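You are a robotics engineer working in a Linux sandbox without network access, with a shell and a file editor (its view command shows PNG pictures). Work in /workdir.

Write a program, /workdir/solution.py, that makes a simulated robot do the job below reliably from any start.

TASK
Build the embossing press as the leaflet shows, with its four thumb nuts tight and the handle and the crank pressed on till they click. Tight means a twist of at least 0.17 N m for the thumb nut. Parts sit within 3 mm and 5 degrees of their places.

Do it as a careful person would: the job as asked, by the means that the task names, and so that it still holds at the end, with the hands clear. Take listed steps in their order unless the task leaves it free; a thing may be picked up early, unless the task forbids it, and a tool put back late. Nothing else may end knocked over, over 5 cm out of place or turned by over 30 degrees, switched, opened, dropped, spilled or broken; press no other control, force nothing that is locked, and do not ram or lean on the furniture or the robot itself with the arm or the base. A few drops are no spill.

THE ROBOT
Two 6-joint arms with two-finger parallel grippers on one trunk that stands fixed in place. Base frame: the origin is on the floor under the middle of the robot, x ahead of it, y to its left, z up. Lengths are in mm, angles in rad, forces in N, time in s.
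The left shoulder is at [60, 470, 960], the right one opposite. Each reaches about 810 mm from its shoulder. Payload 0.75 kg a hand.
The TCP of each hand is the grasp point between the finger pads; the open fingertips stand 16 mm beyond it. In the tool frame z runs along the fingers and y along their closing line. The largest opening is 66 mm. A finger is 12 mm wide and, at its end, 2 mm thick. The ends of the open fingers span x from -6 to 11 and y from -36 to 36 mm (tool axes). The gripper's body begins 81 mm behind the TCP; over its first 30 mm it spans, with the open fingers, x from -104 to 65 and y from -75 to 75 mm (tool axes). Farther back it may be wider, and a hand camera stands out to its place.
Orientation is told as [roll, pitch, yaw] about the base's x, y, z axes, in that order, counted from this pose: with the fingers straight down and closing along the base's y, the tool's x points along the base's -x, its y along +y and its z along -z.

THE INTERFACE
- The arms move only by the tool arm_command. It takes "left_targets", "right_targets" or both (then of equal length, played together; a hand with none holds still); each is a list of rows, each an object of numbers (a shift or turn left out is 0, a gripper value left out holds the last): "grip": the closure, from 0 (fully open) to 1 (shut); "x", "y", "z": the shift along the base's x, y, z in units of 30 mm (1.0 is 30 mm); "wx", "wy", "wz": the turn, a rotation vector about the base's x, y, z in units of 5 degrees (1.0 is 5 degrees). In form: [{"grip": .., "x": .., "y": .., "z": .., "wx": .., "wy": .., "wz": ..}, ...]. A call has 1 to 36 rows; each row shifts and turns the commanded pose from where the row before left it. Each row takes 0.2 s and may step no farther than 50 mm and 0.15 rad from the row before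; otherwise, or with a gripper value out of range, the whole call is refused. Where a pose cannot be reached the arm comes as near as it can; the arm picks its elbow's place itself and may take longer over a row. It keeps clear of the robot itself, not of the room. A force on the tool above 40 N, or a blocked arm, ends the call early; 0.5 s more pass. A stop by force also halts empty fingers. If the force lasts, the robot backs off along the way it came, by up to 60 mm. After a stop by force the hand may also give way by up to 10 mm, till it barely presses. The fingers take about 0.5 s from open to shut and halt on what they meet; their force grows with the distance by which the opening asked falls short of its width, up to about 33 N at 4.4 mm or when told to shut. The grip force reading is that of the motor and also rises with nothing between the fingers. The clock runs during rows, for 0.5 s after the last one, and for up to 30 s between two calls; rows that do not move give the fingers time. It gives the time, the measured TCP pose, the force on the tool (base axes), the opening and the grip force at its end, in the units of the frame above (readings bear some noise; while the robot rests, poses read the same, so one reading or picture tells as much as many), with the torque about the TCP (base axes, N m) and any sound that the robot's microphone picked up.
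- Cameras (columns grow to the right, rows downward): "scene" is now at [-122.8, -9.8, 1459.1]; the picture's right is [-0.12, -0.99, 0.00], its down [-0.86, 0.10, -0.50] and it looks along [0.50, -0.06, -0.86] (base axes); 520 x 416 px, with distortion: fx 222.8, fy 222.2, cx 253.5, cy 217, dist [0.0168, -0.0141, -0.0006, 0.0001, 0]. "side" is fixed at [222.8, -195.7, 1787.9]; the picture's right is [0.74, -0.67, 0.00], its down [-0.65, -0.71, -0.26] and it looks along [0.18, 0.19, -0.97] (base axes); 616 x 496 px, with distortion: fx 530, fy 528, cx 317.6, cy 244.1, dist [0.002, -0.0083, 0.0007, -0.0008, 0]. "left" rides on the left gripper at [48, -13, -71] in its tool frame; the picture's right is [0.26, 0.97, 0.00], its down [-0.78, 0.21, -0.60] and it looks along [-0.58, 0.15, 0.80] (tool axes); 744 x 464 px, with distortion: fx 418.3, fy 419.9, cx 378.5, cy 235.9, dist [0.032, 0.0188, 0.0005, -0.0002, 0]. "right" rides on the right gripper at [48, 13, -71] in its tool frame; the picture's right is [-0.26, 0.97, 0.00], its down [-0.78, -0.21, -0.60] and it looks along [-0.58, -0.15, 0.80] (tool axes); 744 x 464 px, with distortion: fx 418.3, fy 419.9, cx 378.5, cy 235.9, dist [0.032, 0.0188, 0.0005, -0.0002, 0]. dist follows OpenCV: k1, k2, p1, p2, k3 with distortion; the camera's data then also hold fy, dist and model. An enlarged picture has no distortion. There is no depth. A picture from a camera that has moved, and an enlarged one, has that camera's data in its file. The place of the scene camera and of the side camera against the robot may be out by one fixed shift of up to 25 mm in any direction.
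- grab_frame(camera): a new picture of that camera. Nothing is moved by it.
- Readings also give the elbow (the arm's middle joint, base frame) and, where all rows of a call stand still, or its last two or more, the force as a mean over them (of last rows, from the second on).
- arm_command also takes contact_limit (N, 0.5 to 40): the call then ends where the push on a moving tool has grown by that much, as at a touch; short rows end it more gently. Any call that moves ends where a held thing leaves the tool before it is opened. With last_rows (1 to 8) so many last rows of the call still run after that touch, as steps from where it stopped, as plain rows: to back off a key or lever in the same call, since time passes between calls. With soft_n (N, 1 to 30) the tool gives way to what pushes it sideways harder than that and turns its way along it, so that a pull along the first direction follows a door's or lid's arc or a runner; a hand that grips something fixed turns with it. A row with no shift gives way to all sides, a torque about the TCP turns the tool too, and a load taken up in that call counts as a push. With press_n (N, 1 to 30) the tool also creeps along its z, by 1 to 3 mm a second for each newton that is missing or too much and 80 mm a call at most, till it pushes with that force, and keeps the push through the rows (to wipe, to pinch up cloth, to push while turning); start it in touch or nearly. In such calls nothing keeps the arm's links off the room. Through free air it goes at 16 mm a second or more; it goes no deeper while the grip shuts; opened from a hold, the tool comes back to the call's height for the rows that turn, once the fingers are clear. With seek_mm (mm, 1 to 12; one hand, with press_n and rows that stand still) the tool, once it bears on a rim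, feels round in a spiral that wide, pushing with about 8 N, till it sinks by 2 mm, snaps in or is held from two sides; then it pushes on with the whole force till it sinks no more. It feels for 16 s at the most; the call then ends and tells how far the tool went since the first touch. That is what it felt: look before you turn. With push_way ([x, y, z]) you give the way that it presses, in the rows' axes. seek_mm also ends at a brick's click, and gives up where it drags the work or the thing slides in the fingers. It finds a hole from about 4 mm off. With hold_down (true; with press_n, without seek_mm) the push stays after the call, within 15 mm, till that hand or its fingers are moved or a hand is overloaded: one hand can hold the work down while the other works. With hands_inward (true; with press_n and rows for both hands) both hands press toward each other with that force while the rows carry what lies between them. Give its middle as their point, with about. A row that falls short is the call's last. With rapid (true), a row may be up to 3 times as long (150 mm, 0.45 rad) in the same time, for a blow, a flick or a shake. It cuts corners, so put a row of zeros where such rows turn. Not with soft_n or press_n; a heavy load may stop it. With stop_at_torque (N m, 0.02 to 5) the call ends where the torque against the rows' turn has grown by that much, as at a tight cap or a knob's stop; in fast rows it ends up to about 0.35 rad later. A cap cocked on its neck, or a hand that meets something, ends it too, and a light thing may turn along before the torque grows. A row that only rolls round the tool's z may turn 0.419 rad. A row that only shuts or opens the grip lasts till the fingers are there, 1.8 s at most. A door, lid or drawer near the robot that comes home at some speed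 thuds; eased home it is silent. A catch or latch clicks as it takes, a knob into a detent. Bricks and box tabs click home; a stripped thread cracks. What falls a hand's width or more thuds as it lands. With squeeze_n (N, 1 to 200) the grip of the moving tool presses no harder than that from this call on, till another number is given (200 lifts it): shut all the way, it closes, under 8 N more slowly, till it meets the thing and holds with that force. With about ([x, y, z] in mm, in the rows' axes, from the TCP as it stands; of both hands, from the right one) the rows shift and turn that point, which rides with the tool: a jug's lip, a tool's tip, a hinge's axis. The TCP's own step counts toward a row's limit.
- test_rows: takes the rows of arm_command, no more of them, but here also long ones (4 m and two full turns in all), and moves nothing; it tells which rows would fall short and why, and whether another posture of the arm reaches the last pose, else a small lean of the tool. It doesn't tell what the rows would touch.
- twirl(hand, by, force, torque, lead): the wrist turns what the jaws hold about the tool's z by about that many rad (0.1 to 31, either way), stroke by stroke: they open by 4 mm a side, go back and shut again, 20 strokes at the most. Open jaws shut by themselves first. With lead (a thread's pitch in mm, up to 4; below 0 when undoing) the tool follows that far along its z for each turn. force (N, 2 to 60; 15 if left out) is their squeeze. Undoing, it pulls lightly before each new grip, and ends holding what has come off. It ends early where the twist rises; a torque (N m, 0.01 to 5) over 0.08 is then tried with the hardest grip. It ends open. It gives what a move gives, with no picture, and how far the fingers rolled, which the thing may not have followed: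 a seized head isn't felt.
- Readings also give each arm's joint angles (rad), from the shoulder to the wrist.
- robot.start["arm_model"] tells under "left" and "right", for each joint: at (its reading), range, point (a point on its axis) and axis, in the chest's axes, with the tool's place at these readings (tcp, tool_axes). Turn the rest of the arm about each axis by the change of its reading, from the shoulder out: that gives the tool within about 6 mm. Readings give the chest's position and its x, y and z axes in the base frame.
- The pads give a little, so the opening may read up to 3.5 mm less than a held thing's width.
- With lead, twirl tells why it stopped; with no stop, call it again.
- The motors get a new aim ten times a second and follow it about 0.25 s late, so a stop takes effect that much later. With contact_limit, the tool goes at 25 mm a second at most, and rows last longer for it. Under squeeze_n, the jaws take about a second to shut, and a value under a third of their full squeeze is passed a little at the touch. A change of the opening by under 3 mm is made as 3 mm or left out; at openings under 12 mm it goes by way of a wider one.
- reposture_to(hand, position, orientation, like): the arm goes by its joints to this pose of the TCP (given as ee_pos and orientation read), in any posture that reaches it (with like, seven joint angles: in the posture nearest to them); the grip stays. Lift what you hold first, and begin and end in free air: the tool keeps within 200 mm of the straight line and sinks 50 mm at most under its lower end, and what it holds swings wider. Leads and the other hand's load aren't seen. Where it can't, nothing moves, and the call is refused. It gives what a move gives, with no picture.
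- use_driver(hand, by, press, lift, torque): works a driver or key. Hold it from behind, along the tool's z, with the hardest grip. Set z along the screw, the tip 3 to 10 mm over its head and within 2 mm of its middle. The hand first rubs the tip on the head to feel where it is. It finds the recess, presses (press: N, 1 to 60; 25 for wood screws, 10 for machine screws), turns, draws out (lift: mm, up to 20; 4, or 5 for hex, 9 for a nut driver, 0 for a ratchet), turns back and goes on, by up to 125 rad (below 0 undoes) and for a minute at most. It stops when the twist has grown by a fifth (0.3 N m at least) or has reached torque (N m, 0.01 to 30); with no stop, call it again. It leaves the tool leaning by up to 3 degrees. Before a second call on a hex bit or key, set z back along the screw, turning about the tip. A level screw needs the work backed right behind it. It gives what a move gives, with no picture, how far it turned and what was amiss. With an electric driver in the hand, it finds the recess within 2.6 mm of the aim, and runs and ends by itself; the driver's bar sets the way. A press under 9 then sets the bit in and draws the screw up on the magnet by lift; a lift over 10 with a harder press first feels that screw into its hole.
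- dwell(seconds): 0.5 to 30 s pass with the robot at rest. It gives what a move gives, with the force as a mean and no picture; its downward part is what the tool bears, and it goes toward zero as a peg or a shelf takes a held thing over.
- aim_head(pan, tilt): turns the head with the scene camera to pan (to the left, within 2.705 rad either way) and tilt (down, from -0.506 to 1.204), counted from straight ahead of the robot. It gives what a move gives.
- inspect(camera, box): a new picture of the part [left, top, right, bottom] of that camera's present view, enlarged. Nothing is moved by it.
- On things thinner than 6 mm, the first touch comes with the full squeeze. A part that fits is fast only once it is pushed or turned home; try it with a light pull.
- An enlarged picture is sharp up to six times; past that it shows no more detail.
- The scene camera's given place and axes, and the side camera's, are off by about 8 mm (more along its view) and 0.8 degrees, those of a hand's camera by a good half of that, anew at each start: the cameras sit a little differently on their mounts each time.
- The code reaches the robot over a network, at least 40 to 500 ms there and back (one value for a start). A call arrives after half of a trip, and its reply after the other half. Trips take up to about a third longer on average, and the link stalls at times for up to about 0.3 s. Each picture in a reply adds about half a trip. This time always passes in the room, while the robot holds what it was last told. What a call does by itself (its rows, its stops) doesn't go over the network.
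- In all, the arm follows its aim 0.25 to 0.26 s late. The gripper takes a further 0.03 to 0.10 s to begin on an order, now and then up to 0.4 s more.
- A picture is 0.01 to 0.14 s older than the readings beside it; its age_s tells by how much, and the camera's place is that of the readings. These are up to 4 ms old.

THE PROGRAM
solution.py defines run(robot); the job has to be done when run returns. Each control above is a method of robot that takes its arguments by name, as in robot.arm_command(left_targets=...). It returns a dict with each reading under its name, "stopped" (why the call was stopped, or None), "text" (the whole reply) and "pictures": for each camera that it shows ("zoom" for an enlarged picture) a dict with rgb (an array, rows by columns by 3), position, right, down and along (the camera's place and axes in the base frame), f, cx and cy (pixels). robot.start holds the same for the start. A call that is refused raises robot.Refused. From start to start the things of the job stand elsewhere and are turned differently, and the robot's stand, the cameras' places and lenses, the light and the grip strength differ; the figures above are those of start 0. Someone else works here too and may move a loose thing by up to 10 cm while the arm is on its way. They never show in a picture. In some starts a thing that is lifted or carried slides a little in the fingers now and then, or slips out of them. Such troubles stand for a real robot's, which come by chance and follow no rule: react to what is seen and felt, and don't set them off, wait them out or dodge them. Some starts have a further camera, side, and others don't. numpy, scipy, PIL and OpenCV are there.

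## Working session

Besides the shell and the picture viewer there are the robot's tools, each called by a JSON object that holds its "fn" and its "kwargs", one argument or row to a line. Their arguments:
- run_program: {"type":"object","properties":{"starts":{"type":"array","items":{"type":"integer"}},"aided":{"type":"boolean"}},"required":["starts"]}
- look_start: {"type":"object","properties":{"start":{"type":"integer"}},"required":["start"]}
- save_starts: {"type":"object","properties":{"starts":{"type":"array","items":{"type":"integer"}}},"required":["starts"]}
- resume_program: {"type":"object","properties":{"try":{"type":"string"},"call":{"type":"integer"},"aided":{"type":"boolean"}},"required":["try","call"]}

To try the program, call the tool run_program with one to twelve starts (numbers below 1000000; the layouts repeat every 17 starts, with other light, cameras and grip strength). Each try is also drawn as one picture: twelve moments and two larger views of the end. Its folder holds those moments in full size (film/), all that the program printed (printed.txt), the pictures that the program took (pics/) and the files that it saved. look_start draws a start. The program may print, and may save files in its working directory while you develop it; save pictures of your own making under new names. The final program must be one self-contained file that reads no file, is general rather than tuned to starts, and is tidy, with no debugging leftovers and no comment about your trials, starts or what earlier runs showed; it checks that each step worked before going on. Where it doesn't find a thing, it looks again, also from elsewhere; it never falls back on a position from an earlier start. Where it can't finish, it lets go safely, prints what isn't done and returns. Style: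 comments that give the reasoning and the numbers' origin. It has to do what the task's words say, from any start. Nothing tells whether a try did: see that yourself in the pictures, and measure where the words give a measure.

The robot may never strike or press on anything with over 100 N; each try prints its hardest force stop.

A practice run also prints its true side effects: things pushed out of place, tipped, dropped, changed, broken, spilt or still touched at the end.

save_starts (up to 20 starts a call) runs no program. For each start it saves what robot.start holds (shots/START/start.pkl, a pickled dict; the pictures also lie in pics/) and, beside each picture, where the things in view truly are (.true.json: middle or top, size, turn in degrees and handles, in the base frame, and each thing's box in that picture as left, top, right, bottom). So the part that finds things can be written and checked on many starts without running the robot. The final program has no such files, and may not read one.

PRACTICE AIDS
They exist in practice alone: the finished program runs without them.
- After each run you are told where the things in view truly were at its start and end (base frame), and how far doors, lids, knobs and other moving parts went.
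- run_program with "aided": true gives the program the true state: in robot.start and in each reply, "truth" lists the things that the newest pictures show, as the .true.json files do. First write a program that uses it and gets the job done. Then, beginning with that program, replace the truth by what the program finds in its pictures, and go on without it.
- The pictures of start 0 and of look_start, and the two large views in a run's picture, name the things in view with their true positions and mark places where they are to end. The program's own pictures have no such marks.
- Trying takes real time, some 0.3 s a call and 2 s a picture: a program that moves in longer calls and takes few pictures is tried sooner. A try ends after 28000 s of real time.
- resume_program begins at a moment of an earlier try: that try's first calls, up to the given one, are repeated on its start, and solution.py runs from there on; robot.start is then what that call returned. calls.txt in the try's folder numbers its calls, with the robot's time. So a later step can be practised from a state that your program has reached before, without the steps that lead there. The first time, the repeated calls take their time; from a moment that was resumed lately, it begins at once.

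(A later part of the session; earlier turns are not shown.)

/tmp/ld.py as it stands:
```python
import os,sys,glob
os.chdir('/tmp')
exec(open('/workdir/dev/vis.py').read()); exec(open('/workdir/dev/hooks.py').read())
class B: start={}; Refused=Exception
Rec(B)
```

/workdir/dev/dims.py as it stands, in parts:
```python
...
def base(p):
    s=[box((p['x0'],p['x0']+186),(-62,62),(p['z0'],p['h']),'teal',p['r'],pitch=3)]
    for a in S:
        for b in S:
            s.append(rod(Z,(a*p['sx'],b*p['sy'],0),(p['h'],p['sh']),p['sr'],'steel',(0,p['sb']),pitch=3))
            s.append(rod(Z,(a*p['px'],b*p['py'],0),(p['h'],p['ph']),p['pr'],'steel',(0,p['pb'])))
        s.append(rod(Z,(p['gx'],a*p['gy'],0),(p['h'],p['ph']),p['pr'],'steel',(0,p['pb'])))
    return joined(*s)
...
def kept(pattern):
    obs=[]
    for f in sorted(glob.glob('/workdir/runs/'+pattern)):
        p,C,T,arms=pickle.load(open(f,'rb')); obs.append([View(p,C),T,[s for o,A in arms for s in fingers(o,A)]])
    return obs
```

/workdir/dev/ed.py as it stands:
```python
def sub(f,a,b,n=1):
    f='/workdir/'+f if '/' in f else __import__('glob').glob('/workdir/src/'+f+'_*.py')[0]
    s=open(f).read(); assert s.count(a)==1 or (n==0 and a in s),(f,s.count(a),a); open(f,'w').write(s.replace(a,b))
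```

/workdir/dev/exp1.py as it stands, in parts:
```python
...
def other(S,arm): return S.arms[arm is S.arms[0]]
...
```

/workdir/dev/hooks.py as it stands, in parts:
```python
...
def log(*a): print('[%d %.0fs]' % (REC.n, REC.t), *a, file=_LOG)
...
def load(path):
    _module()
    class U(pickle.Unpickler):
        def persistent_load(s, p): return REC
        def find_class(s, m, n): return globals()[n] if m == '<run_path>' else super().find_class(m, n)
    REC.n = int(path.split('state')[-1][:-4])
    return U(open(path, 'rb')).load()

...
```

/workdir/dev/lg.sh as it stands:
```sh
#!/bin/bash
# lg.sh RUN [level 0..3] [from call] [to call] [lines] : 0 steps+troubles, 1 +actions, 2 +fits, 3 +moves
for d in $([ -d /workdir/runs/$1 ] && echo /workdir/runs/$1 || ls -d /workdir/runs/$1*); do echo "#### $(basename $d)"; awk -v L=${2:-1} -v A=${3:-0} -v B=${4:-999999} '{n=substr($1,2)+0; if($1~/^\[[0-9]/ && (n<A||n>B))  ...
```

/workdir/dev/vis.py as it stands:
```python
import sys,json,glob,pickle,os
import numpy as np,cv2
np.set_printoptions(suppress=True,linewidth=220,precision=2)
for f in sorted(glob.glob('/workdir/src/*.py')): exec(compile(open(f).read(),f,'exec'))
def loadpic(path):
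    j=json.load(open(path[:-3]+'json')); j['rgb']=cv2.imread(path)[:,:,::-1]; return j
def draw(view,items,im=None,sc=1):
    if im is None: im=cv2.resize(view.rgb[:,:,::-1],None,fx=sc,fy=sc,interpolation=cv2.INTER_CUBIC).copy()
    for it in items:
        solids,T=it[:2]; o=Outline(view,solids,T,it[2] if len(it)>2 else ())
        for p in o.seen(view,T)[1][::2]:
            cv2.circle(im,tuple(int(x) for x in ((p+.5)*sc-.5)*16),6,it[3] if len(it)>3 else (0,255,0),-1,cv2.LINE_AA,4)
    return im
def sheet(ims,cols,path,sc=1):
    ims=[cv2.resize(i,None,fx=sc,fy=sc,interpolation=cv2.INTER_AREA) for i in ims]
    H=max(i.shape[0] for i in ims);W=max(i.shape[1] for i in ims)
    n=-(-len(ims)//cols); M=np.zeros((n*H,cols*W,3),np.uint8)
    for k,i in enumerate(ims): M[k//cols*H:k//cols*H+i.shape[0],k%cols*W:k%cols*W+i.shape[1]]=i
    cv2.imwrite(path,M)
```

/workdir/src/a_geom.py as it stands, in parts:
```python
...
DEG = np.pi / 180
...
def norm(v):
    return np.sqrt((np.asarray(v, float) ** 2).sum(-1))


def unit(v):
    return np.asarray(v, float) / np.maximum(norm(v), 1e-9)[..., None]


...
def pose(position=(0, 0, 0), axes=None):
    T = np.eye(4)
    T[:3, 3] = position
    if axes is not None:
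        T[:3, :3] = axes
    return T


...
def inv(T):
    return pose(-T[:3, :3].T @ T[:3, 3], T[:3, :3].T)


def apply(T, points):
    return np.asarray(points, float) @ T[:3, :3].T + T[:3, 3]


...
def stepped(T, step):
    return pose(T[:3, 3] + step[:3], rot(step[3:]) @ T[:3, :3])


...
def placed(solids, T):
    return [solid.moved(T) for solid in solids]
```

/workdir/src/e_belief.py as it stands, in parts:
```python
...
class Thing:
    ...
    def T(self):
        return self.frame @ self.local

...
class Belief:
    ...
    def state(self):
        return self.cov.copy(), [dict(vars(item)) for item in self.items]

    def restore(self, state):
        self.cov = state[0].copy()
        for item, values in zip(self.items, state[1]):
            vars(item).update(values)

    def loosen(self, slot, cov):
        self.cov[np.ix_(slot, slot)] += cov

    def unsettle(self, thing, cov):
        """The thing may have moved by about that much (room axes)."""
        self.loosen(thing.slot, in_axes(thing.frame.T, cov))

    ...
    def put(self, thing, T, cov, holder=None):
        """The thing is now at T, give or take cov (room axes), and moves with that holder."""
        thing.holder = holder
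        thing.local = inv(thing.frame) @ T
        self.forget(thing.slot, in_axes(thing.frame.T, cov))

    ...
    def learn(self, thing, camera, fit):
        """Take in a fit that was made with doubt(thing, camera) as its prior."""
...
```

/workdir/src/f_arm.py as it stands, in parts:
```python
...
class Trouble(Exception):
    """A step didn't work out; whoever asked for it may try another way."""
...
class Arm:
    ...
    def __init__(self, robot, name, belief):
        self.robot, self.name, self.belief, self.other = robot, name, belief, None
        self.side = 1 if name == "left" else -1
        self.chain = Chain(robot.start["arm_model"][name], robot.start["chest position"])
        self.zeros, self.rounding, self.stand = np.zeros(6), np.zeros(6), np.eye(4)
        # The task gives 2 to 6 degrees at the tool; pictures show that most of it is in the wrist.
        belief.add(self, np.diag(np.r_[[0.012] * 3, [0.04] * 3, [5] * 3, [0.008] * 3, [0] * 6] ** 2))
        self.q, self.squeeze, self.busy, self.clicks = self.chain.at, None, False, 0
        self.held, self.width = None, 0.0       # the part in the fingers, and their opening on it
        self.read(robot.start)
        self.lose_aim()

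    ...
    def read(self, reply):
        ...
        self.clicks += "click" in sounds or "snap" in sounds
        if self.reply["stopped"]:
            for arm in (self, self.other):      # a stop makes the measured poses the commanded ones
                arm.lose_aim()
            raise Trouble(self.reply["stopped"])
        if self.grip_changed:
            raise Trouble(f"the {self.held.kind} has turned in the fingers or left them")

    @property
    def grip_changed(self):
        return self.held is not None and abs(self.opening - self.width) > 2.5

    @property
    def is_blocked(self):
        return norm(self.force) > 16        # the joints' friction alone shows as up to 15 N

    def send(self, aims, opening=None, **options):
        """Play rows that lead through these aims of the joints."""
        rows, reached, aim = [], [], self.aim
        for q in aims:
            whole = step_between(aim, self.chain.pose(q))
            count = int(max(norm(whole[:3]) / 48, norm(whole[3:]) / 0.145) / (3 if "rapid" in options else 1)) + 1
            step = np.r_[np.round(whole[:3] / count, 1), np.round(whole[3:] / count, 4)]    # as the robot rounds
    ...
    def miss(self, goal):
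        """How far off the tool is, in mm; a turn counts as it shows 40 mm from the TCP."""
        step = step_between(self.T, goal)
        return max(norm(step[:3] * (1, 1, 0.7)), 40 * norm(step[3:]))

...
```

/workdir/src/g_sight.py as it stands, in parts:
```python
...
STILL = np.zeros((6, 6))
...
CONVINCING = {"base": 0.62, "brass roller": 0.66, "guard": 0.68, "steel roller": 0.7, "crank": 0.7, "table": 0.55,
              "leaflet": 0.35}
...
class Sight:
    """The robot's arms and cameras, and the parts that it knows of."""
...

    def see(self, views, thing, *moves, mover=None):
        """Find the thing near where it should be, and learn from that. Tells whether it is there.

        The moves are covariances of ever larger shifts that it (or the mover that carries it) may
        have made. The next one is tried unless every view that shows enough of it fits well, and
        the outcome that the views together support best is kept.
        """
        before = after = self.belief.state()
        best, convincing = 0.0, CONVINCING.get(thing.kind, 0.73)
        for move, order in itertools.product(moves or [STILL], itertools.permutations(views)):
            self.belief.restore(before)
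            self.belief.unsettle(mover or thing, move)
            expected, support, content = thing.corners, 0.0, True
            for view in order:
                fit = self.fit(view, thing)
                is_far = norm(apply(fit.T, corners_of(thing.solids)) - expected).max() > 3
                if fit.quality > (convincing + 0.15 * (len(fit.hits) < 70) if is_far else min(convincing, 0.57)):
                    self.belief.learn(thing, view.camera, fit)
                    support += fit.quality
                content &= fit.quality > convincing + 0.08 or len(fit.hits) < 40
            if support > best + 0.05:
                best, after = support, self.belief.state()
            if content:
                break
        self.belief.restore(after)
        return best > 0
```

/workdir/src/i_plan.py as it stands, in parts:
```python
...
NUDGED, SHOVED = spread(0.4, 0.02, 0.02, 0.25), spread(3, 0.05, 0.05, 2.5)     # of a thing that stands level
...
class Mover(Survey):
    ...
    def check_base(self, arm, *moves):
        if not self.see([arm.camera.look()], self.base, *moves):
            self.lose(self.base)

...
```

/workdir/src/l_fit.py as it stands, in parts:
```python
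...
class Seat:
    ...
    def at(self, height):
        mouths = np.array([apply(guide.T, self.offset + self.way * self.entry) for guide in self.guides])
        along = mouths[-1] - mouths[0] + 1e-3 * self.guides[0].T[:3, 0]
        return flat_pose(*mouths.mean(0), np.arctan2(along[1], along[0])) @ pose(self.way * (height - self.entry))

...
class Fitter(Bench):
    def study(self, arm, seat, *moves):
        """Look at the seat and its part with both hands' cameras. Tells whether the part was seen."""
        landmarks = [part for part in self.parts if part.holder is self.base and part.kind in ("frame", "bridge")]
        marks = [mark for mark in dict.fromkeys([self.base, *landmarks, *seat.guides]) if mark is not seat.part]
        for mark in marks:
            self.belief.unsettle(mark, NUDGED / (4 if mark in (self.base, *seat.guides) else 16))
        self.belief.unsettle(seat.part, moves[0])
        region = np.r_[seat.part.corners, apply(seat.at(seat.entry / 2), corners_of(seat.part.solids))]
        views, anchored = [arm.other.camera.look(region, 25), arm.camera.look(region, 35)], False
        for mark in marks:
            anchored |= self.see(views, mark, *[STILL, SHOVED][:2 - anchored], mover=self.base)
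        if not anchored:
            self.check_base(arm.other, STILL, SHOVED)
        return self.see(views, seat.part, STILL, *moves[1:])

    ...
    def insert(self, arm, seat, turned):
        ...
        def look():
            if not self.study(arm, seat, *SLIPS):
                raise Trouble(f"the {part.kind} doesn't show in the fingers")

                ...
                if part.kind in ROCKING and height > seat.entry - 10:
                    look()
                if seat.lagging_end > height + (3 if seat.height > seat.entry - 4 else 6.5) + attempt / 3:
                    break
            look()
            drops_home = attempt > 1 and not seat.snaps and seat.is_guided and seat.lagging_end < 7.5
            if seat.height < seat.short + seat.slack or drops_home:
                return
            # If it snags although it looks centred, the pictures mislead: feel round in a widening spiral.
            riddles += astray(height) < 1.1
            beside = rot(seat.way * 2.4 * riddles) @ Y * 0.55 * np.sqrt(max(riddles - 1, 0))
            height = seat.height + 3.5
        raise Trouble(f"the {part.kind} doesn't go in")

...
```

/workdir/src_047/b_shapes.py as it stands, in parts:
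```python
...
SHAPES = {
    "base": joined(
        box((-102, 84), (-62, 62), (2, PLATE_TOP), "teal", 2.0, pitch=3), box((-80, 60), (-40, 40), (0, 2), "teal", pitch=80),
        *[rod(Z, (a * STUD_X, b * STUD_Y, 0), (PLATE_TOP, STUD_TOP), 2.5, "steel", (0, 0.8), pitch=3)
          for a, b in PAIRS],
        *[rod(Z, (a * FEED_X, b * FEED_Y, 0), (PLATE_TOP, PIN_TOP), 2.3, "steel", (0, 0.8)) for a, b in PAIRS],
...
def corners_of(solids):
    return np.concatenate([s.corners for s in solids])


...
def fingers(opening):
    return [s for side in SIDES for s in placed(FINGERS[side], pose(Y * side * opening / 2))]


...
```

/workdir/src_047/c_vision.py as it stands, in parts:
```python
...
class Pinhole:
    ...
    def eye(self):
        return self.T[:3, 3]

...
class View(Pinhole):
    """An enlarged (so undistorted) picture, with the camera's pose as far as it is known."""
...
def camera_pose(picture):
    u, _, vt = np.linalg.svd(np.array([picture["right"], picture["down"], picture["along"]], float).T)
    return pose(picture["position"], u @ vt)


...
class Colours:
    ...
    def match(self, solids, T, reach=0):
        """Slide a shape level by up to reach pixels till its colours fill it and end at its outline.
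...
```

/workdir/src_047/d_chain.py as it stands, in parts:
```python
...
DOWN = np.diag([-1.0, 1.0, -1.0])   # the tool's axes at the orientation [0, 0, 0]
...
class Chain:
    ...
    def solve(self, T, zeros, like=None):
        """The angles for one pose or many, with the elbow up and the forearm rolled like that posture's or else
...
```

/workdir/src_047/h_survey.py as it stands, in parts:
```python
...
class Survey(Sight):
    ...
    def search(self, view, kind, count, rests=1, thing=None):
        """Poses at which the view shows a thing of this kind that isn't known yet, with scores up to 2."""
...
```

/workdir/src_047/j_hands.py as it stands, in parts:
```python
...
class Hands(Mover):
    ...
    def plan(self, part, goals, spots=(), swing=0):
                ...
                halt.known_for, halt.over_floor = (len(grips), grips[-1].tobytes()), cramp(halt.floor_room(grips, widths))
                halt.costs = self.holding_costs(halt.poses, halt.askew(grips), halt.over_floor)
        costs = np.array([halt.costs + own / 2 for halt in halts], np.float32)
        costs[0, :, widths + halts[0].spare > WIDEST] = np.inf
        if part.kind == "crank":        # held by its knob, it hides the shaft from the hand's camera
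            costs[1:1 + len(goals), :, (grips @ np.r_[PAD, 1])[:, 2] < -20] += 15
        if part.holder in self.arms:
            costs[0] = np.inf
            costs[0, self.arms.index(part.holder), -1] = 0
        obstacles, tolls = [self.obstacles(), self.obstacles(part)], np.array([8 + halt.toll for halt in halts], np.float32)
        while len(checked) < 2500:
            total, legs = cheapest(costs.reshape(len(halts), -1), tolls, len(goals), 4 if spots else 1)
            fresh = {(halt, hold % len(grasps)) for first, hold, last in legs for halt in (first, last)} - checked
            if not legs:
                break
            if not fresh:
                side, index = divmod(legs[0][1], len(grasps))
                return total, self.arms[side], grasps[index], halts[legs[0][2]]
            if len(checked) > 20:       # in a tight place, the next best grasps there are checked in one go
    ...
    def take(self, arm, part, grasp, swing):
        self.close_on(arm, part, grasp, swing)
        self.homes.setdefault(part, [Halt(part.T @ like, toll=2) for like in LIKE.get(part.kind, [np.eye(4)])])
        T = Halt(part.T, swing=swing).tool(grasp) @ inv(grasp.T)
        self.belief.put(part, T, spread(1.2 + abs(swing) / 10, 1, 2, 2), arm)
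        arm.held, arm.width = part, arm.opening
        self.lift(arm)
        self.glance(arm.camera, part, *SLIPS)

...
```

View /workdir/v/a.png

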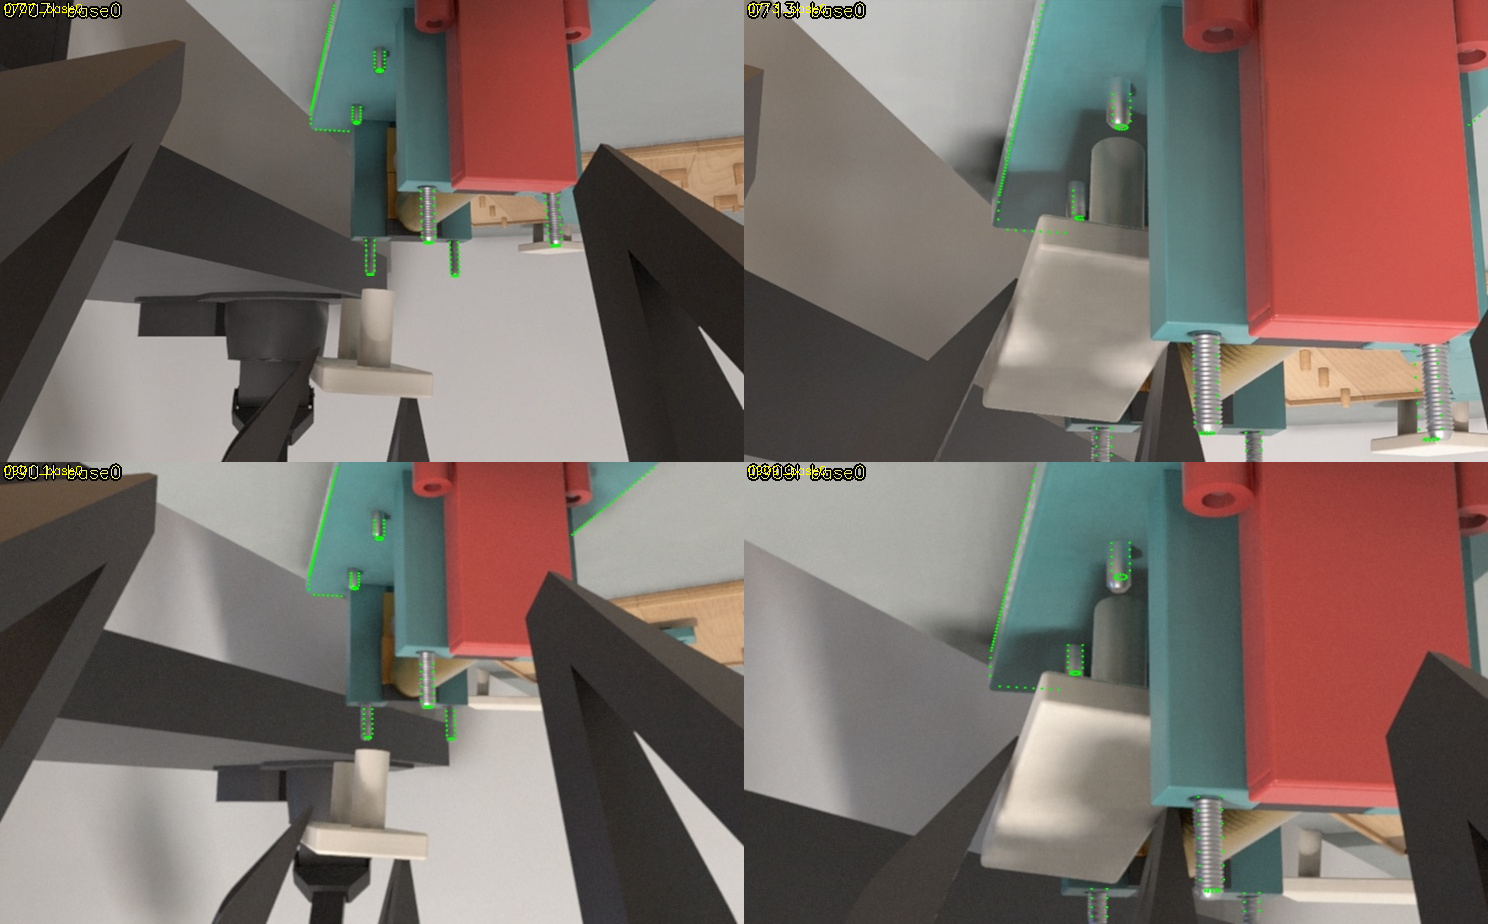

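```bash
cd /workdir; cat > dev/rec.py <<'E'
# reconstruct views at a later call from a saved state (arm postures from the pictures' camera data)
exec(open('/tmp/ld.py').read())
def picmap(d):
    calls=[(int(l.split()[0]), 'left' if 'left' in l else 'right' if 'right' in l else 'scene') for l in open(d+'/calls.txt') if 'inspect' in l or 'grab_frame' in l]
    fs=sorted([f for f in glob.glob(d+'/pics/*.png') if not os.path.basename(f).startswith('000')],key=lambda f:int(os.path.basename(f).split('_')[0]))
    return {c:(cam,f) for (c,cam),f in zip(calls[::-1],fs[::-1])}
def begin(run,n):
    d='/workdir/runs/'+run; J=load(d+'/state%d.pkl'%n); J.pm=picmap(d)
    for a in J.arms:
        c=max(c for c,(cam,f) in J.pm.items() if cam==a.name and c<=n); assert c>n-2,(c,n)
        a.nominal=inv(a.chain.pose(a.q))@camera_pose(loadpic(J.pm[c][1]))
    return J
def view_at(J,c):
    cam,f=J.pm[c]; a=J.arms[cam=='right']; p=loadpic(f)
    q=a.chain.solve(camera_pose(p)@inv(a.nominal),np.zeros(6),None)[0]; T=a.chain.pose(q)
    r=dict(a.reply); r[cam+'_joint angles']=np.insert(q,2,0); r[cam+'_ee_pos']=T[:3,3]; r[cam+'_orientation']=Rotation.from_matrix(T[:3,:3]@DOWN).as_euler('xyz')
    a.read(r); v=View(p,a.camera.T); v.camera=a.camera; return v
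E
head -c 600 runs/048_start27/calls.txt; grep -E "^70[67] " runs/048_start27/calls.txt | cut -c1-200; cat > /tmp/t.py <<'E'
exec(open('/workdir/dev/rec.py').read())
for run in ('27','34'):
    fs=sorted(glob.glob('/workdir/runs/048_start%s/state*.pkl'%run), key=lambda f:int(f.split('state')[-1][:-4]))
    print(run,' '.join('%s:%s'%(f.split('state')[-1][:-4],load(f).base.T[:2,3]) for f in fs[10:23]))
E
python /tmp/t.py
```

```text
1 0.9 s reposture_to
2 4.8 s arm_command
3 5.9 s arm_command
4 6.0 s inspect
5 7.6 s arm_command
6 7.7 s inspect
7 9.2 s arm_command
8 12.5 s arm_command
9 13.4 s reposture_to
10 16.8 s arm_command
11 17.9 s arm_command
12 18.0 s inspect
13 19.8 s arm_command
14 19.9 s inspect
15 21.6 s arm_command
16 24.9 s arm_command
17 26.1 s aim_head
18 26.3 s grab_frame
19 26.6 s inspect
20 26.9 s inspect
21 27.2 s inspect
22 27.5 s inspect
23 49.3 s arm_command
24 50.3 s reposture_to
25 50.5 s inspect
26 54.4 s arm_command
27 54.5 s inspect
28 60.1 s arm_command
29 60.2 s inspect
30 64.4 s arm_command
3706 1149.0 s inspect
707 1149.3 s inspect
27 505:[348.1  -2.7] 544:[348.6  -2.7] 586:[349.1  -2.5] 654:[348.9  -2.1] 694:[348.3  -2.6] 912:[346.2 -12. ] 1076:[350.7   3.6] 1128:[348.6  -1.9] 1205:[348.2  -2. ] 1247:[348.2  -2.1] 1275:[347.7  -2.1] 1375:[348.5  -1.4] 1412:[348.   -3.1]
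34 348:[418.8 -16.5] 389:[418.9 -15.7] 442:[419.2 -16.1] 478:[418.8 -15.9] 525:[418.5 -15.2] 612:[418.  -14.9] 774:[417.9 -16.3] 832:[417.3 -16.5] 886:[417.6 -16.3] 1088:[419.9 -15.6] 1153:[419.3 -16.3] 1191:[419. -16.] 1240:[419.3 -16.6]
```

```bash
cd /workdir; ls runs/048_start27/pics | sed -n 20,23p; cat runs/048_start27/pics/$(ls runs/048_start27/pics | grep json | sed -n 20p) | head -c 500; echo; sed -n '/^class Outline/,/^def rough_fit/p' src/c_vision.py; grep -n "self.see(\|\.see(" src/*.py
```

```text
023_zoom.png
024_zoom.json
024_zoom.png
025_zoom.json
{"position": [452.6, 97.2, 896.7], "right": [0.9943, -0.0662, -0.0837], "down": [0.0253, -0.6151, 0.7881], "along": [-0.1037, -0.7857, -0.6099], "f": 422.6, "cx": 377.6, "cy": 234.8, "age_s": 0.034}
class Outline:
    """The edge samples of a shape at pose T that the view should show."""

    def __init__(self, view, solids, T, screens=(), most=700):
        edges = np.concatenate([s.edges for s in solids])
        owners = np.concatenate([np.full(len(s.edges), i) for i, s in enumerate(solids)])
        eye = apply(inv(T), view.eye)
        axis, tangent, n1, n2 = (edges[:, i:i + 3] for i in (0, 3, 6, 9))
        sight = unit(eye - axis)
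        face1, face2 = (n1 * sight).sum(1), (n2 * sight).sum(1)
        is_round = norm(n1) == 0
        crease = (face1 > 0.05) & (face2 > 0.05)
        outward = unit(np.cross(tangent, sight))
        outward[(outward * (n1 + n2)).sum(1) < 0] *= -1
        points = axis + edges[:, 12:] * np.where(crease[:, None], unit(n1 + n2), outward)
        keep = (is_round | (face1 > 0.05) | (face2 > 0.05)) & (np.abs((tangent * sight).sum(1)) < 0.97)
        keep &= ~(crease & (edges[:, 12] > 0.9))        # a well rounded crease shows no sharp line
        keep &= view.inside(view.project(apply(T, points)))
        index = np.flatnonzero(keep)
        index = index[~hidden(solids, points[index], eye, owners[index])]
        if screens:
            index = index[~hidden(screens, apply(T, points[index]), view.eye, margin=0.2)]
        if len(index) > most:
            index = index[np.linspace(0, len(index) - 1, most).astype(int)]
        self.points, self.tangents, self.outward = points[index], tangent[index], outward[index]
        self.owners = owners[index]
        self.expected = np.array([LEAVING[s.colour] for s in solids])[self.owners] * ~crease[index, None]

    def seen(self, view, T):
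        """World points, their pixels, and the edges' outward normals in the picture."""
        world = apply(T, self.points)
        pixels = view.project(world)
        along = unit(view.project(world + 0.1 * self.tangents @ T[:3, :3].T) - pixels)
        normals = np.c_[-along[:, 1], along[:, 0]]
        out = view.project(world + 0.1 * self.outward @ T[:3, :3].T) - pixels
        normals[(normals * out).sum(1) < 0] *= -1
        return world, pixels, normals


def best_shift(view, pixels, normals, reach, cell):
    """The shift in pixels, within reach, that lays the outline best on edges; and its score."""
    maps = view.ridges(cell)
    n = int(np.ceil(reach / cell))
    padded = np.pad(maps, ((0, 0), (n, n + 1), (n, n + 1)))
    windows = np.lib.stride_tricks.sliding_window_view(padded, (2 * n + 1, 2 * n + 1), axis=(1, 2))
    use = view.inside(pixels, 0)
    cells = np.round(pixels[use] / cell).astype(int)
    ways = np.round(np.arctan2(normals[use, 1], normals[use, 0]) * 8 / np.pi).astype(int) % 8
    score = windows[ways, cells[:, 1], cells[:, 0]].sum(0) / max(len(pixels), 1)
    rows, columns = np.mgrid[-n:n + 1, -n:n + 1]
    score = score * (1 - 0.12 * (rows ** 2 + columns ** 2) / max(n, 1) ** 2)    # of equals, the nearer
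    row, column = np.unravel_index(score.argmax(), score.shape)
    return cell * np.array([column - n, row - n], float), score[row, column]


def edge_candidates(view, pixels, normals, reach, expected):
    """The strongest edges across each sample: their offsets in pixels and their clearness (0 to 1)."""
    offsets = np.arange(-reach - 1, reach + 2)
    along = np.c_[-normals[:, 1], normals[:, 0]]
    change = 0
    for side in (-3, -1, 1, 3):
        line = ((pixels + side * along)[:, None] + offsets[None, :, None] * normals[:, None]).astype(np.float32)
        for slopes, share in zip(view.slopes, normals.T):
            change = change + cv2.remap(slopes, line, None, cv2.INTER_LINEAR) * share[:, None, None] / 4
    plain = norm(change)
    fitting = np.maximum((change * expected[:, None]).sum(2), 0)
    slope = 0.7 * plain + 2.5 * fitting
    before, here, after = slope[:, :-2], slope[:, 1:-1], slope[:, 2:]
    peaks = np.where((here >= before) & (here > after), here, 0)
    top = np.argsort(-peaks, axis=1)[:, :4]
    before, here, after, peaks, strength = (np.take_along_axis(a, top, 1)
                                            for a in (before, here, after, peaks, plain[:, 1:-1]))
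    found = top - reach + np.clip(0.5 * (after - before) / np.maximum(2 * here - before - after, 1e-9), -0.5, 0.5)
    clearness = strength ** 2 / (strength ** 2 + view.faint ** 2) * (peaks / np.maximum(peaks[:, :1], 1e-9)) ** 0.7
    return found, clearness


def pixel_jacobian(view, world, normals, origin):
    """How far each sample moves across its edge, in pixels, for a step of the shape."""
    local = (world - view.eye) @ view.T[:3, :3]
    gradient = np.c_[normals, -(normals * local[:, :2]).sum(1) / local[:, 2]] * view.f / local[:, 2:]
    gradient = gradient @ view.T[:3, :3].T
    return np.c_[gradient, np.cross(world - origin, gradient)]


class Fit:
    """A fitted pose, the information that the picture gave on it, and how well edges were found."""

    def __init__(self, T, information=None, hits=(), owners=()):
        self.T = T
        self.information = np.zeros((6, 6)) if information is None else information
        self.hits, self.owners = np.asarray(hits), np.asarray(owners)
        self.quality = float(np.sum(hits) / max(len(hits), 25))


def refine(view, solids, T, prior, cov, screens=(), doubt=None):
    """Robust Gauss-Newton from T, held toward the prior pose with its covariance.

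    Each sample weighs the edges near it by how far the doubt about the pose lets it stray. The
    doubt shrinks from round to round, so the clear edges decide first and the crowded ones later.
    """
    stiffness = np.linalg.inv(cov)
    doubt = cov if doubt is None else doubt
    for rounds in (4, 4, 4):
        outline = Outline(view, solids, T, screens)
        count = len(outline.points)
        if count < 12:
            return Fit(T)
        world, start, normals = outline.seen(view, T)
        J = pixel_jacobian(view, world, normals, T[:3, 3])
        reach = int(np.clip(2 * np.sqrt(((J @ doubt) * J).sum(1).max()) + 3, 5, 36))
        found, clearness = edge_candidates(view, start, normals, reach, outline.expected)
        # Neighbouring samples share their errors, so all of them together count as 40 at most.
        trust = min(1.0, 40 / count)
        for _ in range(rounds):
            world = apply(T, outline.points)
            J = pixel_jacobian(view, world, normals, T[:3, 3])
            slack = 0.8 + 0.1 * view.f / norm(world - view.eye)[:, None]     # the shapes are good to 0.1 mm
            width2 = np.minimum(((J @ doubt) * J).sum(1), reach ** 2 / 2)[:, None] + slack ** 2
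            miss = found - ((view.project(world) - start) * normals).sum(1)[:, None]
            belief = clearness ** 2 * np.exp(-0.5 * miss ** 2 / width2)
            total = belief.sum(1) + 1e-9
            residual = (belief * miss).sum(1) / total
            scatter = (belief * miss ** 2).sum(1) / total
            weight = trust * total / (total + 0.15) / (0.3 * slack[:, 0] ** 2 + 0.1 * width2[:, 0] + 0.5 * scatter)
            information = J.T @ (J * weight[:, None])
            after = np.linalg.inv(information + stiffness)
            T = stepped(T, after @ (J.T @ (weight * residual) + stiffness @ step_between(T, prior)))
            doubt = 0.5 * (doubt + after)
    hits = (np.minimum(1.6 * clearness, 1) * np.exp(-0.25 * (miss / slack) ** 2)).max(1)
    return Fit(T, information, hits, outline.owners)


def rough_fit(view, solids, T, screens, reach):
src/g_sight.py:95:        return self.see([camera.look(thing.corners, 15)], thing, *moves)
src/h_survey.py:128:        self.see(tiles[1:2], self.table)
src/h_survey.py:129:        self.see([wide], self.new_part("leaflet", shifted(between, X * 220), spread(25, 0.1, 0.1, 4)))
src/i_plan.py:272:        if not self.see([arm.camera.look()], self.base, *moves):
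src/l_fit.py:83:            anchored |= self.see(views, mark, *[STILL, SHOVED][:2 - anchored], mover=self.base)
src/l_fit.py:86:        return self.see(views, seat.part, STILL, *moves[1:])
src/m_job.py:101:        self.see(views, self.base, NUDGED, SHOVED)
src/m_job.py:102:        self.see(views, part, SLIPS[0])
```

```bash
cd /workdir; cat > dev/rec.py <<'E'
# reconstruct the first study of each insertion from a saved state (arm postures from the pictures' camera data)
exec(open('/tmp/ld.py').read())
import re
def picmap(d):
    calls=[int(l.split()[0]) for l in open(d+'/calls.txt') if 'inspect' in l or 'grab_frame' in l]
    fs=sorted([f for f in glob.glob(d+'/pics/*.png') if not os.path.basename(f).startswith('000')],key=lambda f:int(os.path.basename(f).split('_')[0]))
    return dict(zip(calls[::-1],fs[::-1]))
def cases(run,steps):
    d='/workdir/runs/'+run; pm=picmap(d); last=None; on=None
    for l in open(d+'/log.txt'):
        w=l.split()
        if not re.match(r'\[\d',l): continue
        n=int(w[0][1:])
        if '== STEP' in l: on=dict(step=int(w[4]),n0=n,prev=last,d=d,pm=pm) if int(w[4]) in steps else None
        if w[2]=='take' and on: on['part']=int(re.search(r'take [a-z ]+(\d+)',l)[1])
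        if w[2] in('insert','stroke'):
            last=w[3]
            if on: on['arm']=last
        if w[2]=='study' and on and 'arm' in on:
            on['n']=n; on['w']=float(re.search(r' w([\d.]+)',l)[1]); on['h']=float(re.search(r' h (-?[\d.]+)',l)[1]); yield on; on=None
def setup(c):
    J=load(c['d']+'/state%d.pkl'%c['n0']); pm=c['pm']; a=J.arms[c['prev']=='right']
    for b,n in ((a.other,c['n0']-1),(a,c['n0'])): b.nominal=inv(b.chain.pose(b.q))@camera_pose(loadpic(pm[n]))
    arm=J.arms[c['arm']=='right']; views=[]
    for a,n in ((arm.other,c['n']-1),(arm,c['n'])):
        p=loadpic(pm[n]); q=a.chain.solve(camera_pose(p)@inv(a.nominal),np.zeros(6),None)[0]; cam=a.name
        for k in range(5 if a is arm else 2): a.belief.loosen(a.slot[:6], np.eye(6) * 0.0012 ** 2*.5)
        T=a.chain.pose(q); r=dict(a.reply); r[cam+'_joint angles']=np.insert(q,2,0); r[cam+'_ee_pos']=T[:3,3]; r[cam+'_orientation']=Rotation.from_matrix(T[:3,:3]@DOWN).as_euler('xyz')
        r[cam+'_gripper_width']=c['w'] if a is arm else 65.8
        a.read(r); v=View(p,a.camera.T); v.camera=a.camera; views.append(v)
    return J,arm,views
E
cat > /tmp/t.py <<'E'
exec(open('/workdir/dev/rec.py').read())
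Sight.fit=_fit
import time
LM=("frame","guard","bridge")
def old(J,views):
    marks=[J.base]+[p for p in J.parts if p.holder is J.base and p.kind in ("frame","bridge")]
    for m in marks: J.belief.unsettle(m,NUDGED/(4 if m is J.base else 16))
    an=False
    for m in marks: an|=J.see(views,m,*[STILL,SHOVED][:2-an],mover=J.base)
    return an
def joint(J,views,union=False):
    self=J; thing=J.base
    marks=[J.base]+[p for p in J.parts if p.holder is J.base and p.kind in LM]
    for m in marks: J.belief.unsettle(m,NUDGED/(4 if m is J.base else 16))
    if union:
        keep=J.parts; J.parts=[p for p in keep if p not in marks[1:]]
        J.base.solids=SHAPES['base']+[s for p in marks[1:] for s in placed(p.solids,p.local)]
        r=J.see(views,J.base,STILL,SHOVED); J.parts=keep; J.base.solids=SHAPES['base']; return r
    before = after = self.belief.state(); best=0
    for move, order in itertools.product((STILL,SHOVED), itertools.permutations(views)):
        self.belief.restore(before); self.belief.unsettle(thing, move)
        support, content = 0.0, True
        for mark in marks:
            expected, convincing = mark.corners, CONVINCING.get(mark.kind, 0.73)
            for view in order:
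                fit = self.fit(view, mark)
                is_far = norm(apply(fit.T, corners_of(mark.solids)) - expected).max() > 3
                if fit.quality > (convincing + 0.15 * (len(fit.hits) < 70) if is_far else min(convincing, 0.57)):
                    self.belief.learn(mark, view.camera, fit); support += fit.quality
                content &= fit.quality > convincing + 0.08 or len(fit.hits) < 40
        if support > best + 0.05*len(marks): best, after = support, self.belief.state()
        if content: break
    self.belief.restore(after); return best>0
rng=np.random.default_rng(0)
for run in sys.argv[1:]:
  for c in cases('048_start'+run,(13,14,15,16,17,19)):
    J,arm,views=setup(c); T0=J.base.T; s=J.belief.state(); o='%s %d'%(run,c['step'])
    if c['step'] in (14,15):
        J.belief.put(J.parts[c['part']],T0@pose((0,(2*c['step']-29)*40,16+c['h'])),NUDGED,arm); s=J.belief.state()
    for pert in (np.zeros(6),np.r_[5*unit(rng.normal(size=2)),0,0,0,rng.normal()*2*DEG]):
        for f in (old,joint,lambda J,v:joint(J,v,True)):
            J.belief.restore(s); J.base.local=stepped(T0,pert); t=time.time(); r=f(J,views)
            o+=' %s%.1f'%('' if r else '!',norm(J.base.corners-apply(T0,corners_of(J.base.solids))).max())+('(%.1fs)'%(time.time()-t))*(not pert.any())
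        o+=' |'
    print(o,flush=True)
E
(OMP_NUM_THREADS=1 python /tmp/t.py 27 24 > /tmp/a.txt 2>&1 & OMP_NUM_THREADS=1 python /tmp/t.py 34 25 > /tmp/b.txt 2>&1; wait); cat /tmp/a.txt /tmp/b.txt
```

```text
27 13 0.4(0.2s) 0.4(0.1s) 0.5(0.1s) | 1.3 1.3 6.9 |
27 14 0.2(0.4s) 0.1(0.7s) 0.3(0.5s) | 8.9 8.9 0.3 |
27 15 0.6(0.2s) 0.5(0.7s) 0.2(0.6s) | 1.3 0.6 0.2 |
27 16 0.2(0.6s) 0.2(0.8s) 2.1(0.6s) | 4.8 4.8 !5.2 |
27 17 0.3(0.5s) 0.5(0.8s) 0.2(0.1s) | 2.1 2.2 0.3 |
27 19 0.6(0.6s) 0.6(0.9s) 0.6(0.1s) | 4.4 4.4 2.1 |
24 13 0.3(0.2s) 0.3(0.1s) 0.2(0.1s) | 0.6 0.6 0.8 |
24 14 0.6(0.2s) 0.3(0.1s) 0.2(0.1s) | 5.4 5.4 5.5 |
24 15 0.3(0.2s) 0.3(0.5s) 0.6(0.1s) | 1.2 1.2 1.3 |
24 16 0.3(0.6s) 0.5(0.8s) 0.5(0.6s) | 2.4 1.7 2.8 |
24 17 0.9(0.2s) 0.8(0.2s) 0.4(0.1s) | 5.2 1.5 5.1 |
24 19 0.8(0.4s) 0.8(0.9s) 0.9(0.1s) | 1.8 1.7 1.9 |
34 13 0.2(0.2s) 0.2(0.1s) 0.4(0.1s) | 6.5 6.5 6.3 |
34 14 8.5(0.4s) 0.5(0.8s) 0.2(0.6s) | 9.3 1.6 2.5 |
34 15 0.4(0.2s) 0.6(0.7s) 0.3(0.1s) | 6.4 1.5 2.1 |
34 16 0.5(0.6s) 0.6(0.8s) 3.7(0.6s) | 7.7 4.8 3.4 |
34 17 0.7(0.2s) 1.0(0.2s) 0.3(0.1s) | 1.0 2.1 1.1 |
34 19 2.2(0.6s) 2.2(0.7s) 0.5(0.1s) | 1.6 1.6 1.3 |
25 13 0.3(0.2s) 0.3(0.6s) 0.3(0.1s) | 4.8 1.1 1.3 |
25 14 0.2(0.2s) 0.2(0.1s) 0.3(0.1s) | 5.6 5.6 5.7 |
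25 15 0.5(0.2s) 0.6(0.7s) 0.3(0.1s) | 1.0 1.1 1.3 |
25 16 0.5(0.6s) 0.6(0.8s) 0.3(0.6s) | 5.3 1.1 1.2 |
25 17 0.1(0.6s) 0.2(1.0s) 0.2(0.1s) | 4.8 4.4 4.7 |
25 19 0.3(0.6s) 0.3(0.7s) 0.3(0.1s) | 1.7 1.1 1.8 |
```

```bash
cd /workdir; cat > /tmp/e2.py <<'E'
exec(open('/workdir/dev/ed.py').read())
s=open('/workdir/src/g_sight.py').read(); i=s.index('    def see(self, views')
open('/workdir/src/g_sight.py','w').write(s[:i]+'''    def see(self, views, thing, *moves, riders=()):
        """Find the thing near where it should be, and learn from that. Tells whether it is there.

        The moves are covariances of ever larger shifts that it may have made, along with the riders
        that it carries. The next one is tried unless every view that shows enough of them fits
        well, and the outcome that all views and riders together support best is kept.
        """
        before = after = self.belief.state()
        best = 0.0
        for move, order in itertools.product(moves or [STILL], itertools.permutations(views)):
            self.belief.restore(before)
            self.belief.unsettle(thing, move)
            support, content = 0.0, True
            for mark in (thing, *riders):
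                expected, convincing = mark.corners, CONVINCING.get(mark.kind, 0.73)
                for view in order:
                    fit = self.fit(view, mark)
                    is_far = norm(apply(fit.T, corners_of(mark.solids)) - expected).max() > 3
                    if fit.quality > (convincing + 0.15 * (len(fit.hits) < 70) if is_far else min(convincing, 0.57)):
                        self.belief.learn(mark, view.camera, fit)
                        support += fit.quality
                    content &= fit.quality > convincing + 0.08 or len(fit.hits) < 40
            if support > best + 0.05 * (1 + len(riders)):
                best, after = support, self.belief.state()
            if content:
                break
        self.belief.restore(after)
        return best > 0
''')
s=open('/workdir/src/l_fit.py').read(); i=s.index('        landmarks = ['); j=s.index('            self.check_base(arm.other, STILL, SHOVED)')
open('/workdir/src/l_fit.py','w').write(s[:i]+'''        marks = [part for part in self.parts if part.holder is self.base and part is not seat.part
                 and (part.kind in ("frame", "guard", "bridge") or part in seat.guides)]
        for mark in (self.base, *marks):
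            self.belief.unsettle(mark, NUDGED / (4 if mark in (self.base, *seat.guides) else 16))
        self.belief.unsettle(seat.part, moves[0])
        region = np.r_[seat.part.corners, apply(seat.at(seat.entry / 2), corners_of(seat.part.solids))]
        views = [arm.other.camera.look(region, 25), arm.camera.look(region, 35)]
        if not self.see(views, self.base, STILL, SHOVED, riders=sorted(marks, key=lambda mark: mark in seat.guides)):
'''+s[j:])
E
python /tmp/e2.py; grep -h "fit . base" runs/048_start{24,25,27,34}/log.txt | awk '{print $7}' | python -c "
import sys,numpy as np
a=np.array([float(x) for x in sys.stdin]); print(len(a),np.percentile(a,[5,25,50,75,95]))"; sed -n 1,60p src/a_geom.py | head -30; grep -n "def rod" -A32 src/a_geom.py
```

```text
2028 [0.547 0.69  0.75  0.83  0.96 ]
import functools
import itertools
from contextlib import suppress

import cv2
import numpy as np
from scipy.ndimage import map_coordinates
from scipy.optimize import least_squares
from scipy.spatial import ConvexHull
from scipy.spatial.transform import Rotation

# ----------------------------------------------------------------------------------------------
# Poses: 4 x 4 matrices in mm. A "step" is a shift and a rotation vector, both in the outer axes,
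# the turn being about the pose's own origin.
# ----------------------------------------------------------------------------------------------

X, Y, Z = np.eye(3)
DEG = np.pi / 180


def rot(vector):
    return cv2.Rodrigues(np.asarray(vector, float))[0]


def rotvec(matrix):
    return Rotation.from_matrix(matrix[:3, :3]).as_rotvec()


def norm(v):
    return np.sqrt((np.asarray(v, float) ** 2).sum(-1))
157:def rod(axis, through, span, radius, colour, bevel=(0, 0), bore=0, pitch=2.0):
158-    """A round rod along one of the part's axes; its two ends may be bevelled, and it may be bored."""
159-    ends = [np.asarray(through, float) + axis * s for s in span]
160-    edges = []
161-    for end, way, cut in zip(ends, (-axis, axis), bevel):
162-        edges += ring_samples(end, way, radius - cut, False, 0.75 * pitch)
163-        if bore:
164-            edges += ring_samples(end, way, bore, True, 1.2)
165-    a, b = ends[0] + axis * bevel[0], ends[1] - axis * bevel[1]
166-    none = np.zeros(3)
167-    edges += line_samples(a, b, none, none, radius, pitch) + line_samples(b, a, none, none, radius, pitch)
168-    u = np.roll(axis, 1)
169-    spokes = [u * np.cos(k * np.pi / 6) + np.cross(axis, u) * np.sin(k * np.pi / 6) for k in range(12)]
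170-    planes = [np.r_[s, s @ ends[0] + radius] for s in spokes]
171-    planes += [np.r_[-axis, -axis @ ends[0]], np.r_[axis, axis @ ends[1]]]
172-    return Solid(planes, edges, [end + radius * s for end in ends for s in spokes], colour)
173-
174-
175-def hull(corners, colour, pitch=1.5):
176-    corners = np.asarray(corners, float)
177-    faces = ConvexHull(corners)
178-    edges = []
179-    for i, neighbours in enumerate(faces.neighbors):
180-        for j in neighbours[neighbours > i]:
181-            n1, n2 = faces.equations[i, :3], faces.equations[j, :3]
182-            if n1 @ n2 < 0.97:
183-                a, b = corners[np.intersect1d(faces.simplices[i], faces.simplices[j])]
184-                edges += line_samples(a, b, n1, n2, 0, pitch)
185-    return Solid(np.unique(faces.equations.round(5), axis=0) * [1, 1, 1, -1], edges, corners, colour)
186-
187-
188-def depth_in(solids, points):
189-    """How deep each point lies in the union; outside it is minus the distance, underrated at corners."""
```

```bash
cd /workdir; cat > /tmp/e3.py <<'E'
exec(open('/workdir/dev/ed.py').read())
sub('f','''        self.held, self.width = None, 0.0       # the part in the fingers, and their opening on it
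''','''        self.held, self.grasp, self.width = None, None, 0.0     # the part in the fingers, how it was taken, their opening
''')
sub('f','''    @property
    def is_blocked''','''    @property
    def slip(self):
        """How far the held part has moved in the fingers."""
        return self.miss(self.held.T @ self.grasp.T)

    @property
    def is_blocked''')
sub('j','arm.held, arm.width = part, arm.opening','arm.held, arm.grasp, arm.width = part, grasp, arm.opening')
sub('j','''            costs[0, self.arms.index(part.holder), -1] = 0
''','''            costs[0, self.arms.index(part.holder), -1] = 0
            costs[1:1 + len(goals), :, -1] += 2 * part.holder.slip + 6 * self.setbacks     # a fresh grasp may do better
''')
sub('l','''                return
            # If it snags although''','''                return
            if attempt > 3 and arm.slip > 7:
                raise Trouble(f"the {part.kind} has slid in the fingers")
            # If it snags although''')
E
python /tmp/e3.py; for s in 24 25 27 34; do dev/lg.sh 048_start$s 0 0 9999 60 | grep -v "STEP\|OFF\|OOR\|heard: snap" | cut -c1-120; done; dev/lg.sh 048_start34 1 1800 9999 50 | cut -c1-130
```

```text
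#### 048_start24
[1095 1654s] !! stopped in row 7 (left hand): the held thing left the tool @ mount>fetch>take>lift>slide>play>send>call
[1567 2416s] !! the right arm doesn't reach @ snap_on>mount>insert>travel
[1732 2681s] == DONE cpu 177
#### 048_start25
[229 371s] !! the fingers missed the block @ mount>fetch>take>close_on
[361 552s] !! the block isn't where it should be @ mount>fetch>take>close_on>lose
[651 943s] !! stopped in row 8 (right hand): the held thing left the tool @ mount>insert>travel>follow>keep_to>play>send
[1608 2352s] == DONE cpu 190
#### 048_start27
[114 219s] !! stopped in row 5 (left hand): the held thing left the tool @ set_base>drag>play>send>call
[912 1391s] !! the feed plate doesn't go in @ mount>insert
[1076 1610s] !! the feed plate doesn't go in @ mount>insert
[1926 3075s] == DONE cpu 280
#### 048_start34
[107 230s] !! stopped in row 7 (right hand): the held thing left the tool @ set_base>drag>play>send>call
[129 271s] !! stopped in row 5 (right hand): the held thing left the tool @ set_base>drag>play>send>call
[262 498s] !! the block isn't where it should be @ mount>fetch>take>close_on>lose
[774 1286s] !! the pad doesn't go in @ mount>insert
[1088 1742s] !! the feed plate doesn't go in @ mount>insert
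[2025 3335s] !! the right arm doesn't reach @ snap_on>mount>insert>centre>slide
[2121 3496s] !! the handle isn't where it should be @ snap_on>mount>fetch>take>close_on>lose
[2140 3527s] !! the fingers missed the handle @ snap_on>mount>fetch>take>close_on
[2157 3559s] !! the fingers missed the handle @ snap_on>mount>fetch>take>close_on
[2239 3712s] == DONE cpu 233
#### 048_start34
[2081 3429s] let_go right F[-17 -22 19] w15.1
[2088 3439s] fit l steel roller q 0.58 n 59 d [-0.1 0.2 0 -0 0 0.2]
[2088 3439s] fit l steel roller q 0.58 n 59 d [-0.1 0.2 0 -0 0 0.2]
[2088 3439s] fit l crank q 0.59 n 105 d [-3.4 -3 -0 0.1 1.6 -1.6]
[2088 3439s] fit l crank q 0.51 n 122 d [-1 -1.1 0.3 -0.3 0.3 -0.4]
[2088 3439s] study True rel [9.7 -0.2 -0.3] h 9.7 tilt 3.0 yaw 0.1 F[0 0 1] w65.6
[2088 3439s] press bridge left lean 5
[2091 3450s] fit l base q 0.56 n 14 d [-1.2 0.3 -0.3 0.1 0.1 0.1]
[2102 3465s] press crank right lean 59
[2113 3479s] ! heard: snap
[2119 3490s] == STEP 26 snap_on handle cpu 219
[2119 3490s] take handle22 left lean 22 sw 0 at [670.7 235 754.2] room 9.5
[2121 3496s] fit l handle q 0.54 n 66 d [1.8 -0.8 -0.4 0.7 0.2 1.3]
[2121 3496s] !! the handle isn't where it should be @ snap_on>mount>fetch>take>close_on>lose
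[2123 3499s] refind base0 [425.8 -5.4 794.8]
[2128 3510s] found [424.8 -5.9 794.7] up [0 -0 1]
[2128 3510s] refind handle22 [670.8 235 754.2]
[2129 3510s] found [673.1 236.1 752.3] up [-0 -0.1 1]
[2129 3510s] take handle22 left lean 27 sw 0 at [673.1 236.1 752.3] room 7.4
[2131 3515s] fit l handle q 0.56 n 67 d [0.8 -1 0.9 1.1 0.2 2.2]
[2140 3527s] !! the fingers missed the handle @ snap_on>mount>fetch>take>close_on
[2141 3528s] let_go left F[-2 -0 1] w0.0
[2147 3537s] refind base0 [424.8 -6 794.7]
[2149 3541s] found [424.9 -6 794.7] up [0 -0 1]
[2149 3541s] refind handle22 [673.1 236.1 752.3]
[2151 3545s] found [668.9 235.3 758.4] up [0.1 0.1 1]
[2151 3545s] take handle22 left lean 34 sw 0 at [668.9 235.3 758.4] room 14.1
[2153 3552s] fit l handle q 0.56 n 87 d [1.2 -0.1 0 -0.5 -1.5 -0.1]
[2157 3559s] !! the fingers missed the handle @ snap_on>mount>fetch>take>close_on
[2158 3560s] let_go left F[-4 1 -0] w0.0
[2164 3569s] refind base0 [424.9 -6 794.7]
[2166 3574s] found [425 -6.1 794.7] up [0 -0 1]
[2166 3574s] refind handle22 [668.9 235.3 758.4]
[2168 3578s] found [678.3 236.2 747.3] up [0.1 1 -0.1]
[2168 3578s] take handle22 left lean 27 sw 0 at [678.3 236.2 747.3] room -1.5
[2175 3596s] shut want 15.6 F[-4 2 2] w14.8 miss [0.3 0.5 0.5 0.1 -0.4 0.2]
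[2177 3598s] put_down left [475 192.2 753]
[2182 3618s] let_go left F[-4 1 2] w14.8
[2188 3626s] take handle22 left lean 22 sw 0 at [476.9 178.4 752.9] room 0.2
[2194 3639s] shut want 15.6 F[4 -6 1] w14.8 miss [-0.5 0 -1 0.1 0 -0.1]
[2196 3641s] insert left lean 68
[2202 3660s] study True rel [1.7 -0.6 33] h 33.0 tilt 0.7 yaw -0.5 F[-1 -1 1] w14.8
[2206 3664s] study True rel [0.5 0.2 15.6] h 15.6 tilt 0.1 yaw -0.1 F[-2 3 1] w14.8
[2209 3667s] study True rel [0.1 -1.2 9.4] h 9.4 tilt 0.1 yaw -0.3 F[-0 -2 1] w14.8
[2213 3671s] study True rel [0.2 0.1 2.4] h 2.4 tilt 0.8 yaw -0.2 F[1 -2 6] w14.8
[2213 3671s] let_go left F[1 -2 6] w14.8
[2220 3680s] study True rel [-0.2 0.1 2.3] h 2.3 tilt 0.4 yaw -1.0 F[0 -0 0] w66.0
[2220 3680s] press handle left lean 10
[2236 3707s] ! heard: snap
[2239 3712s] == DONE cpu 233
```

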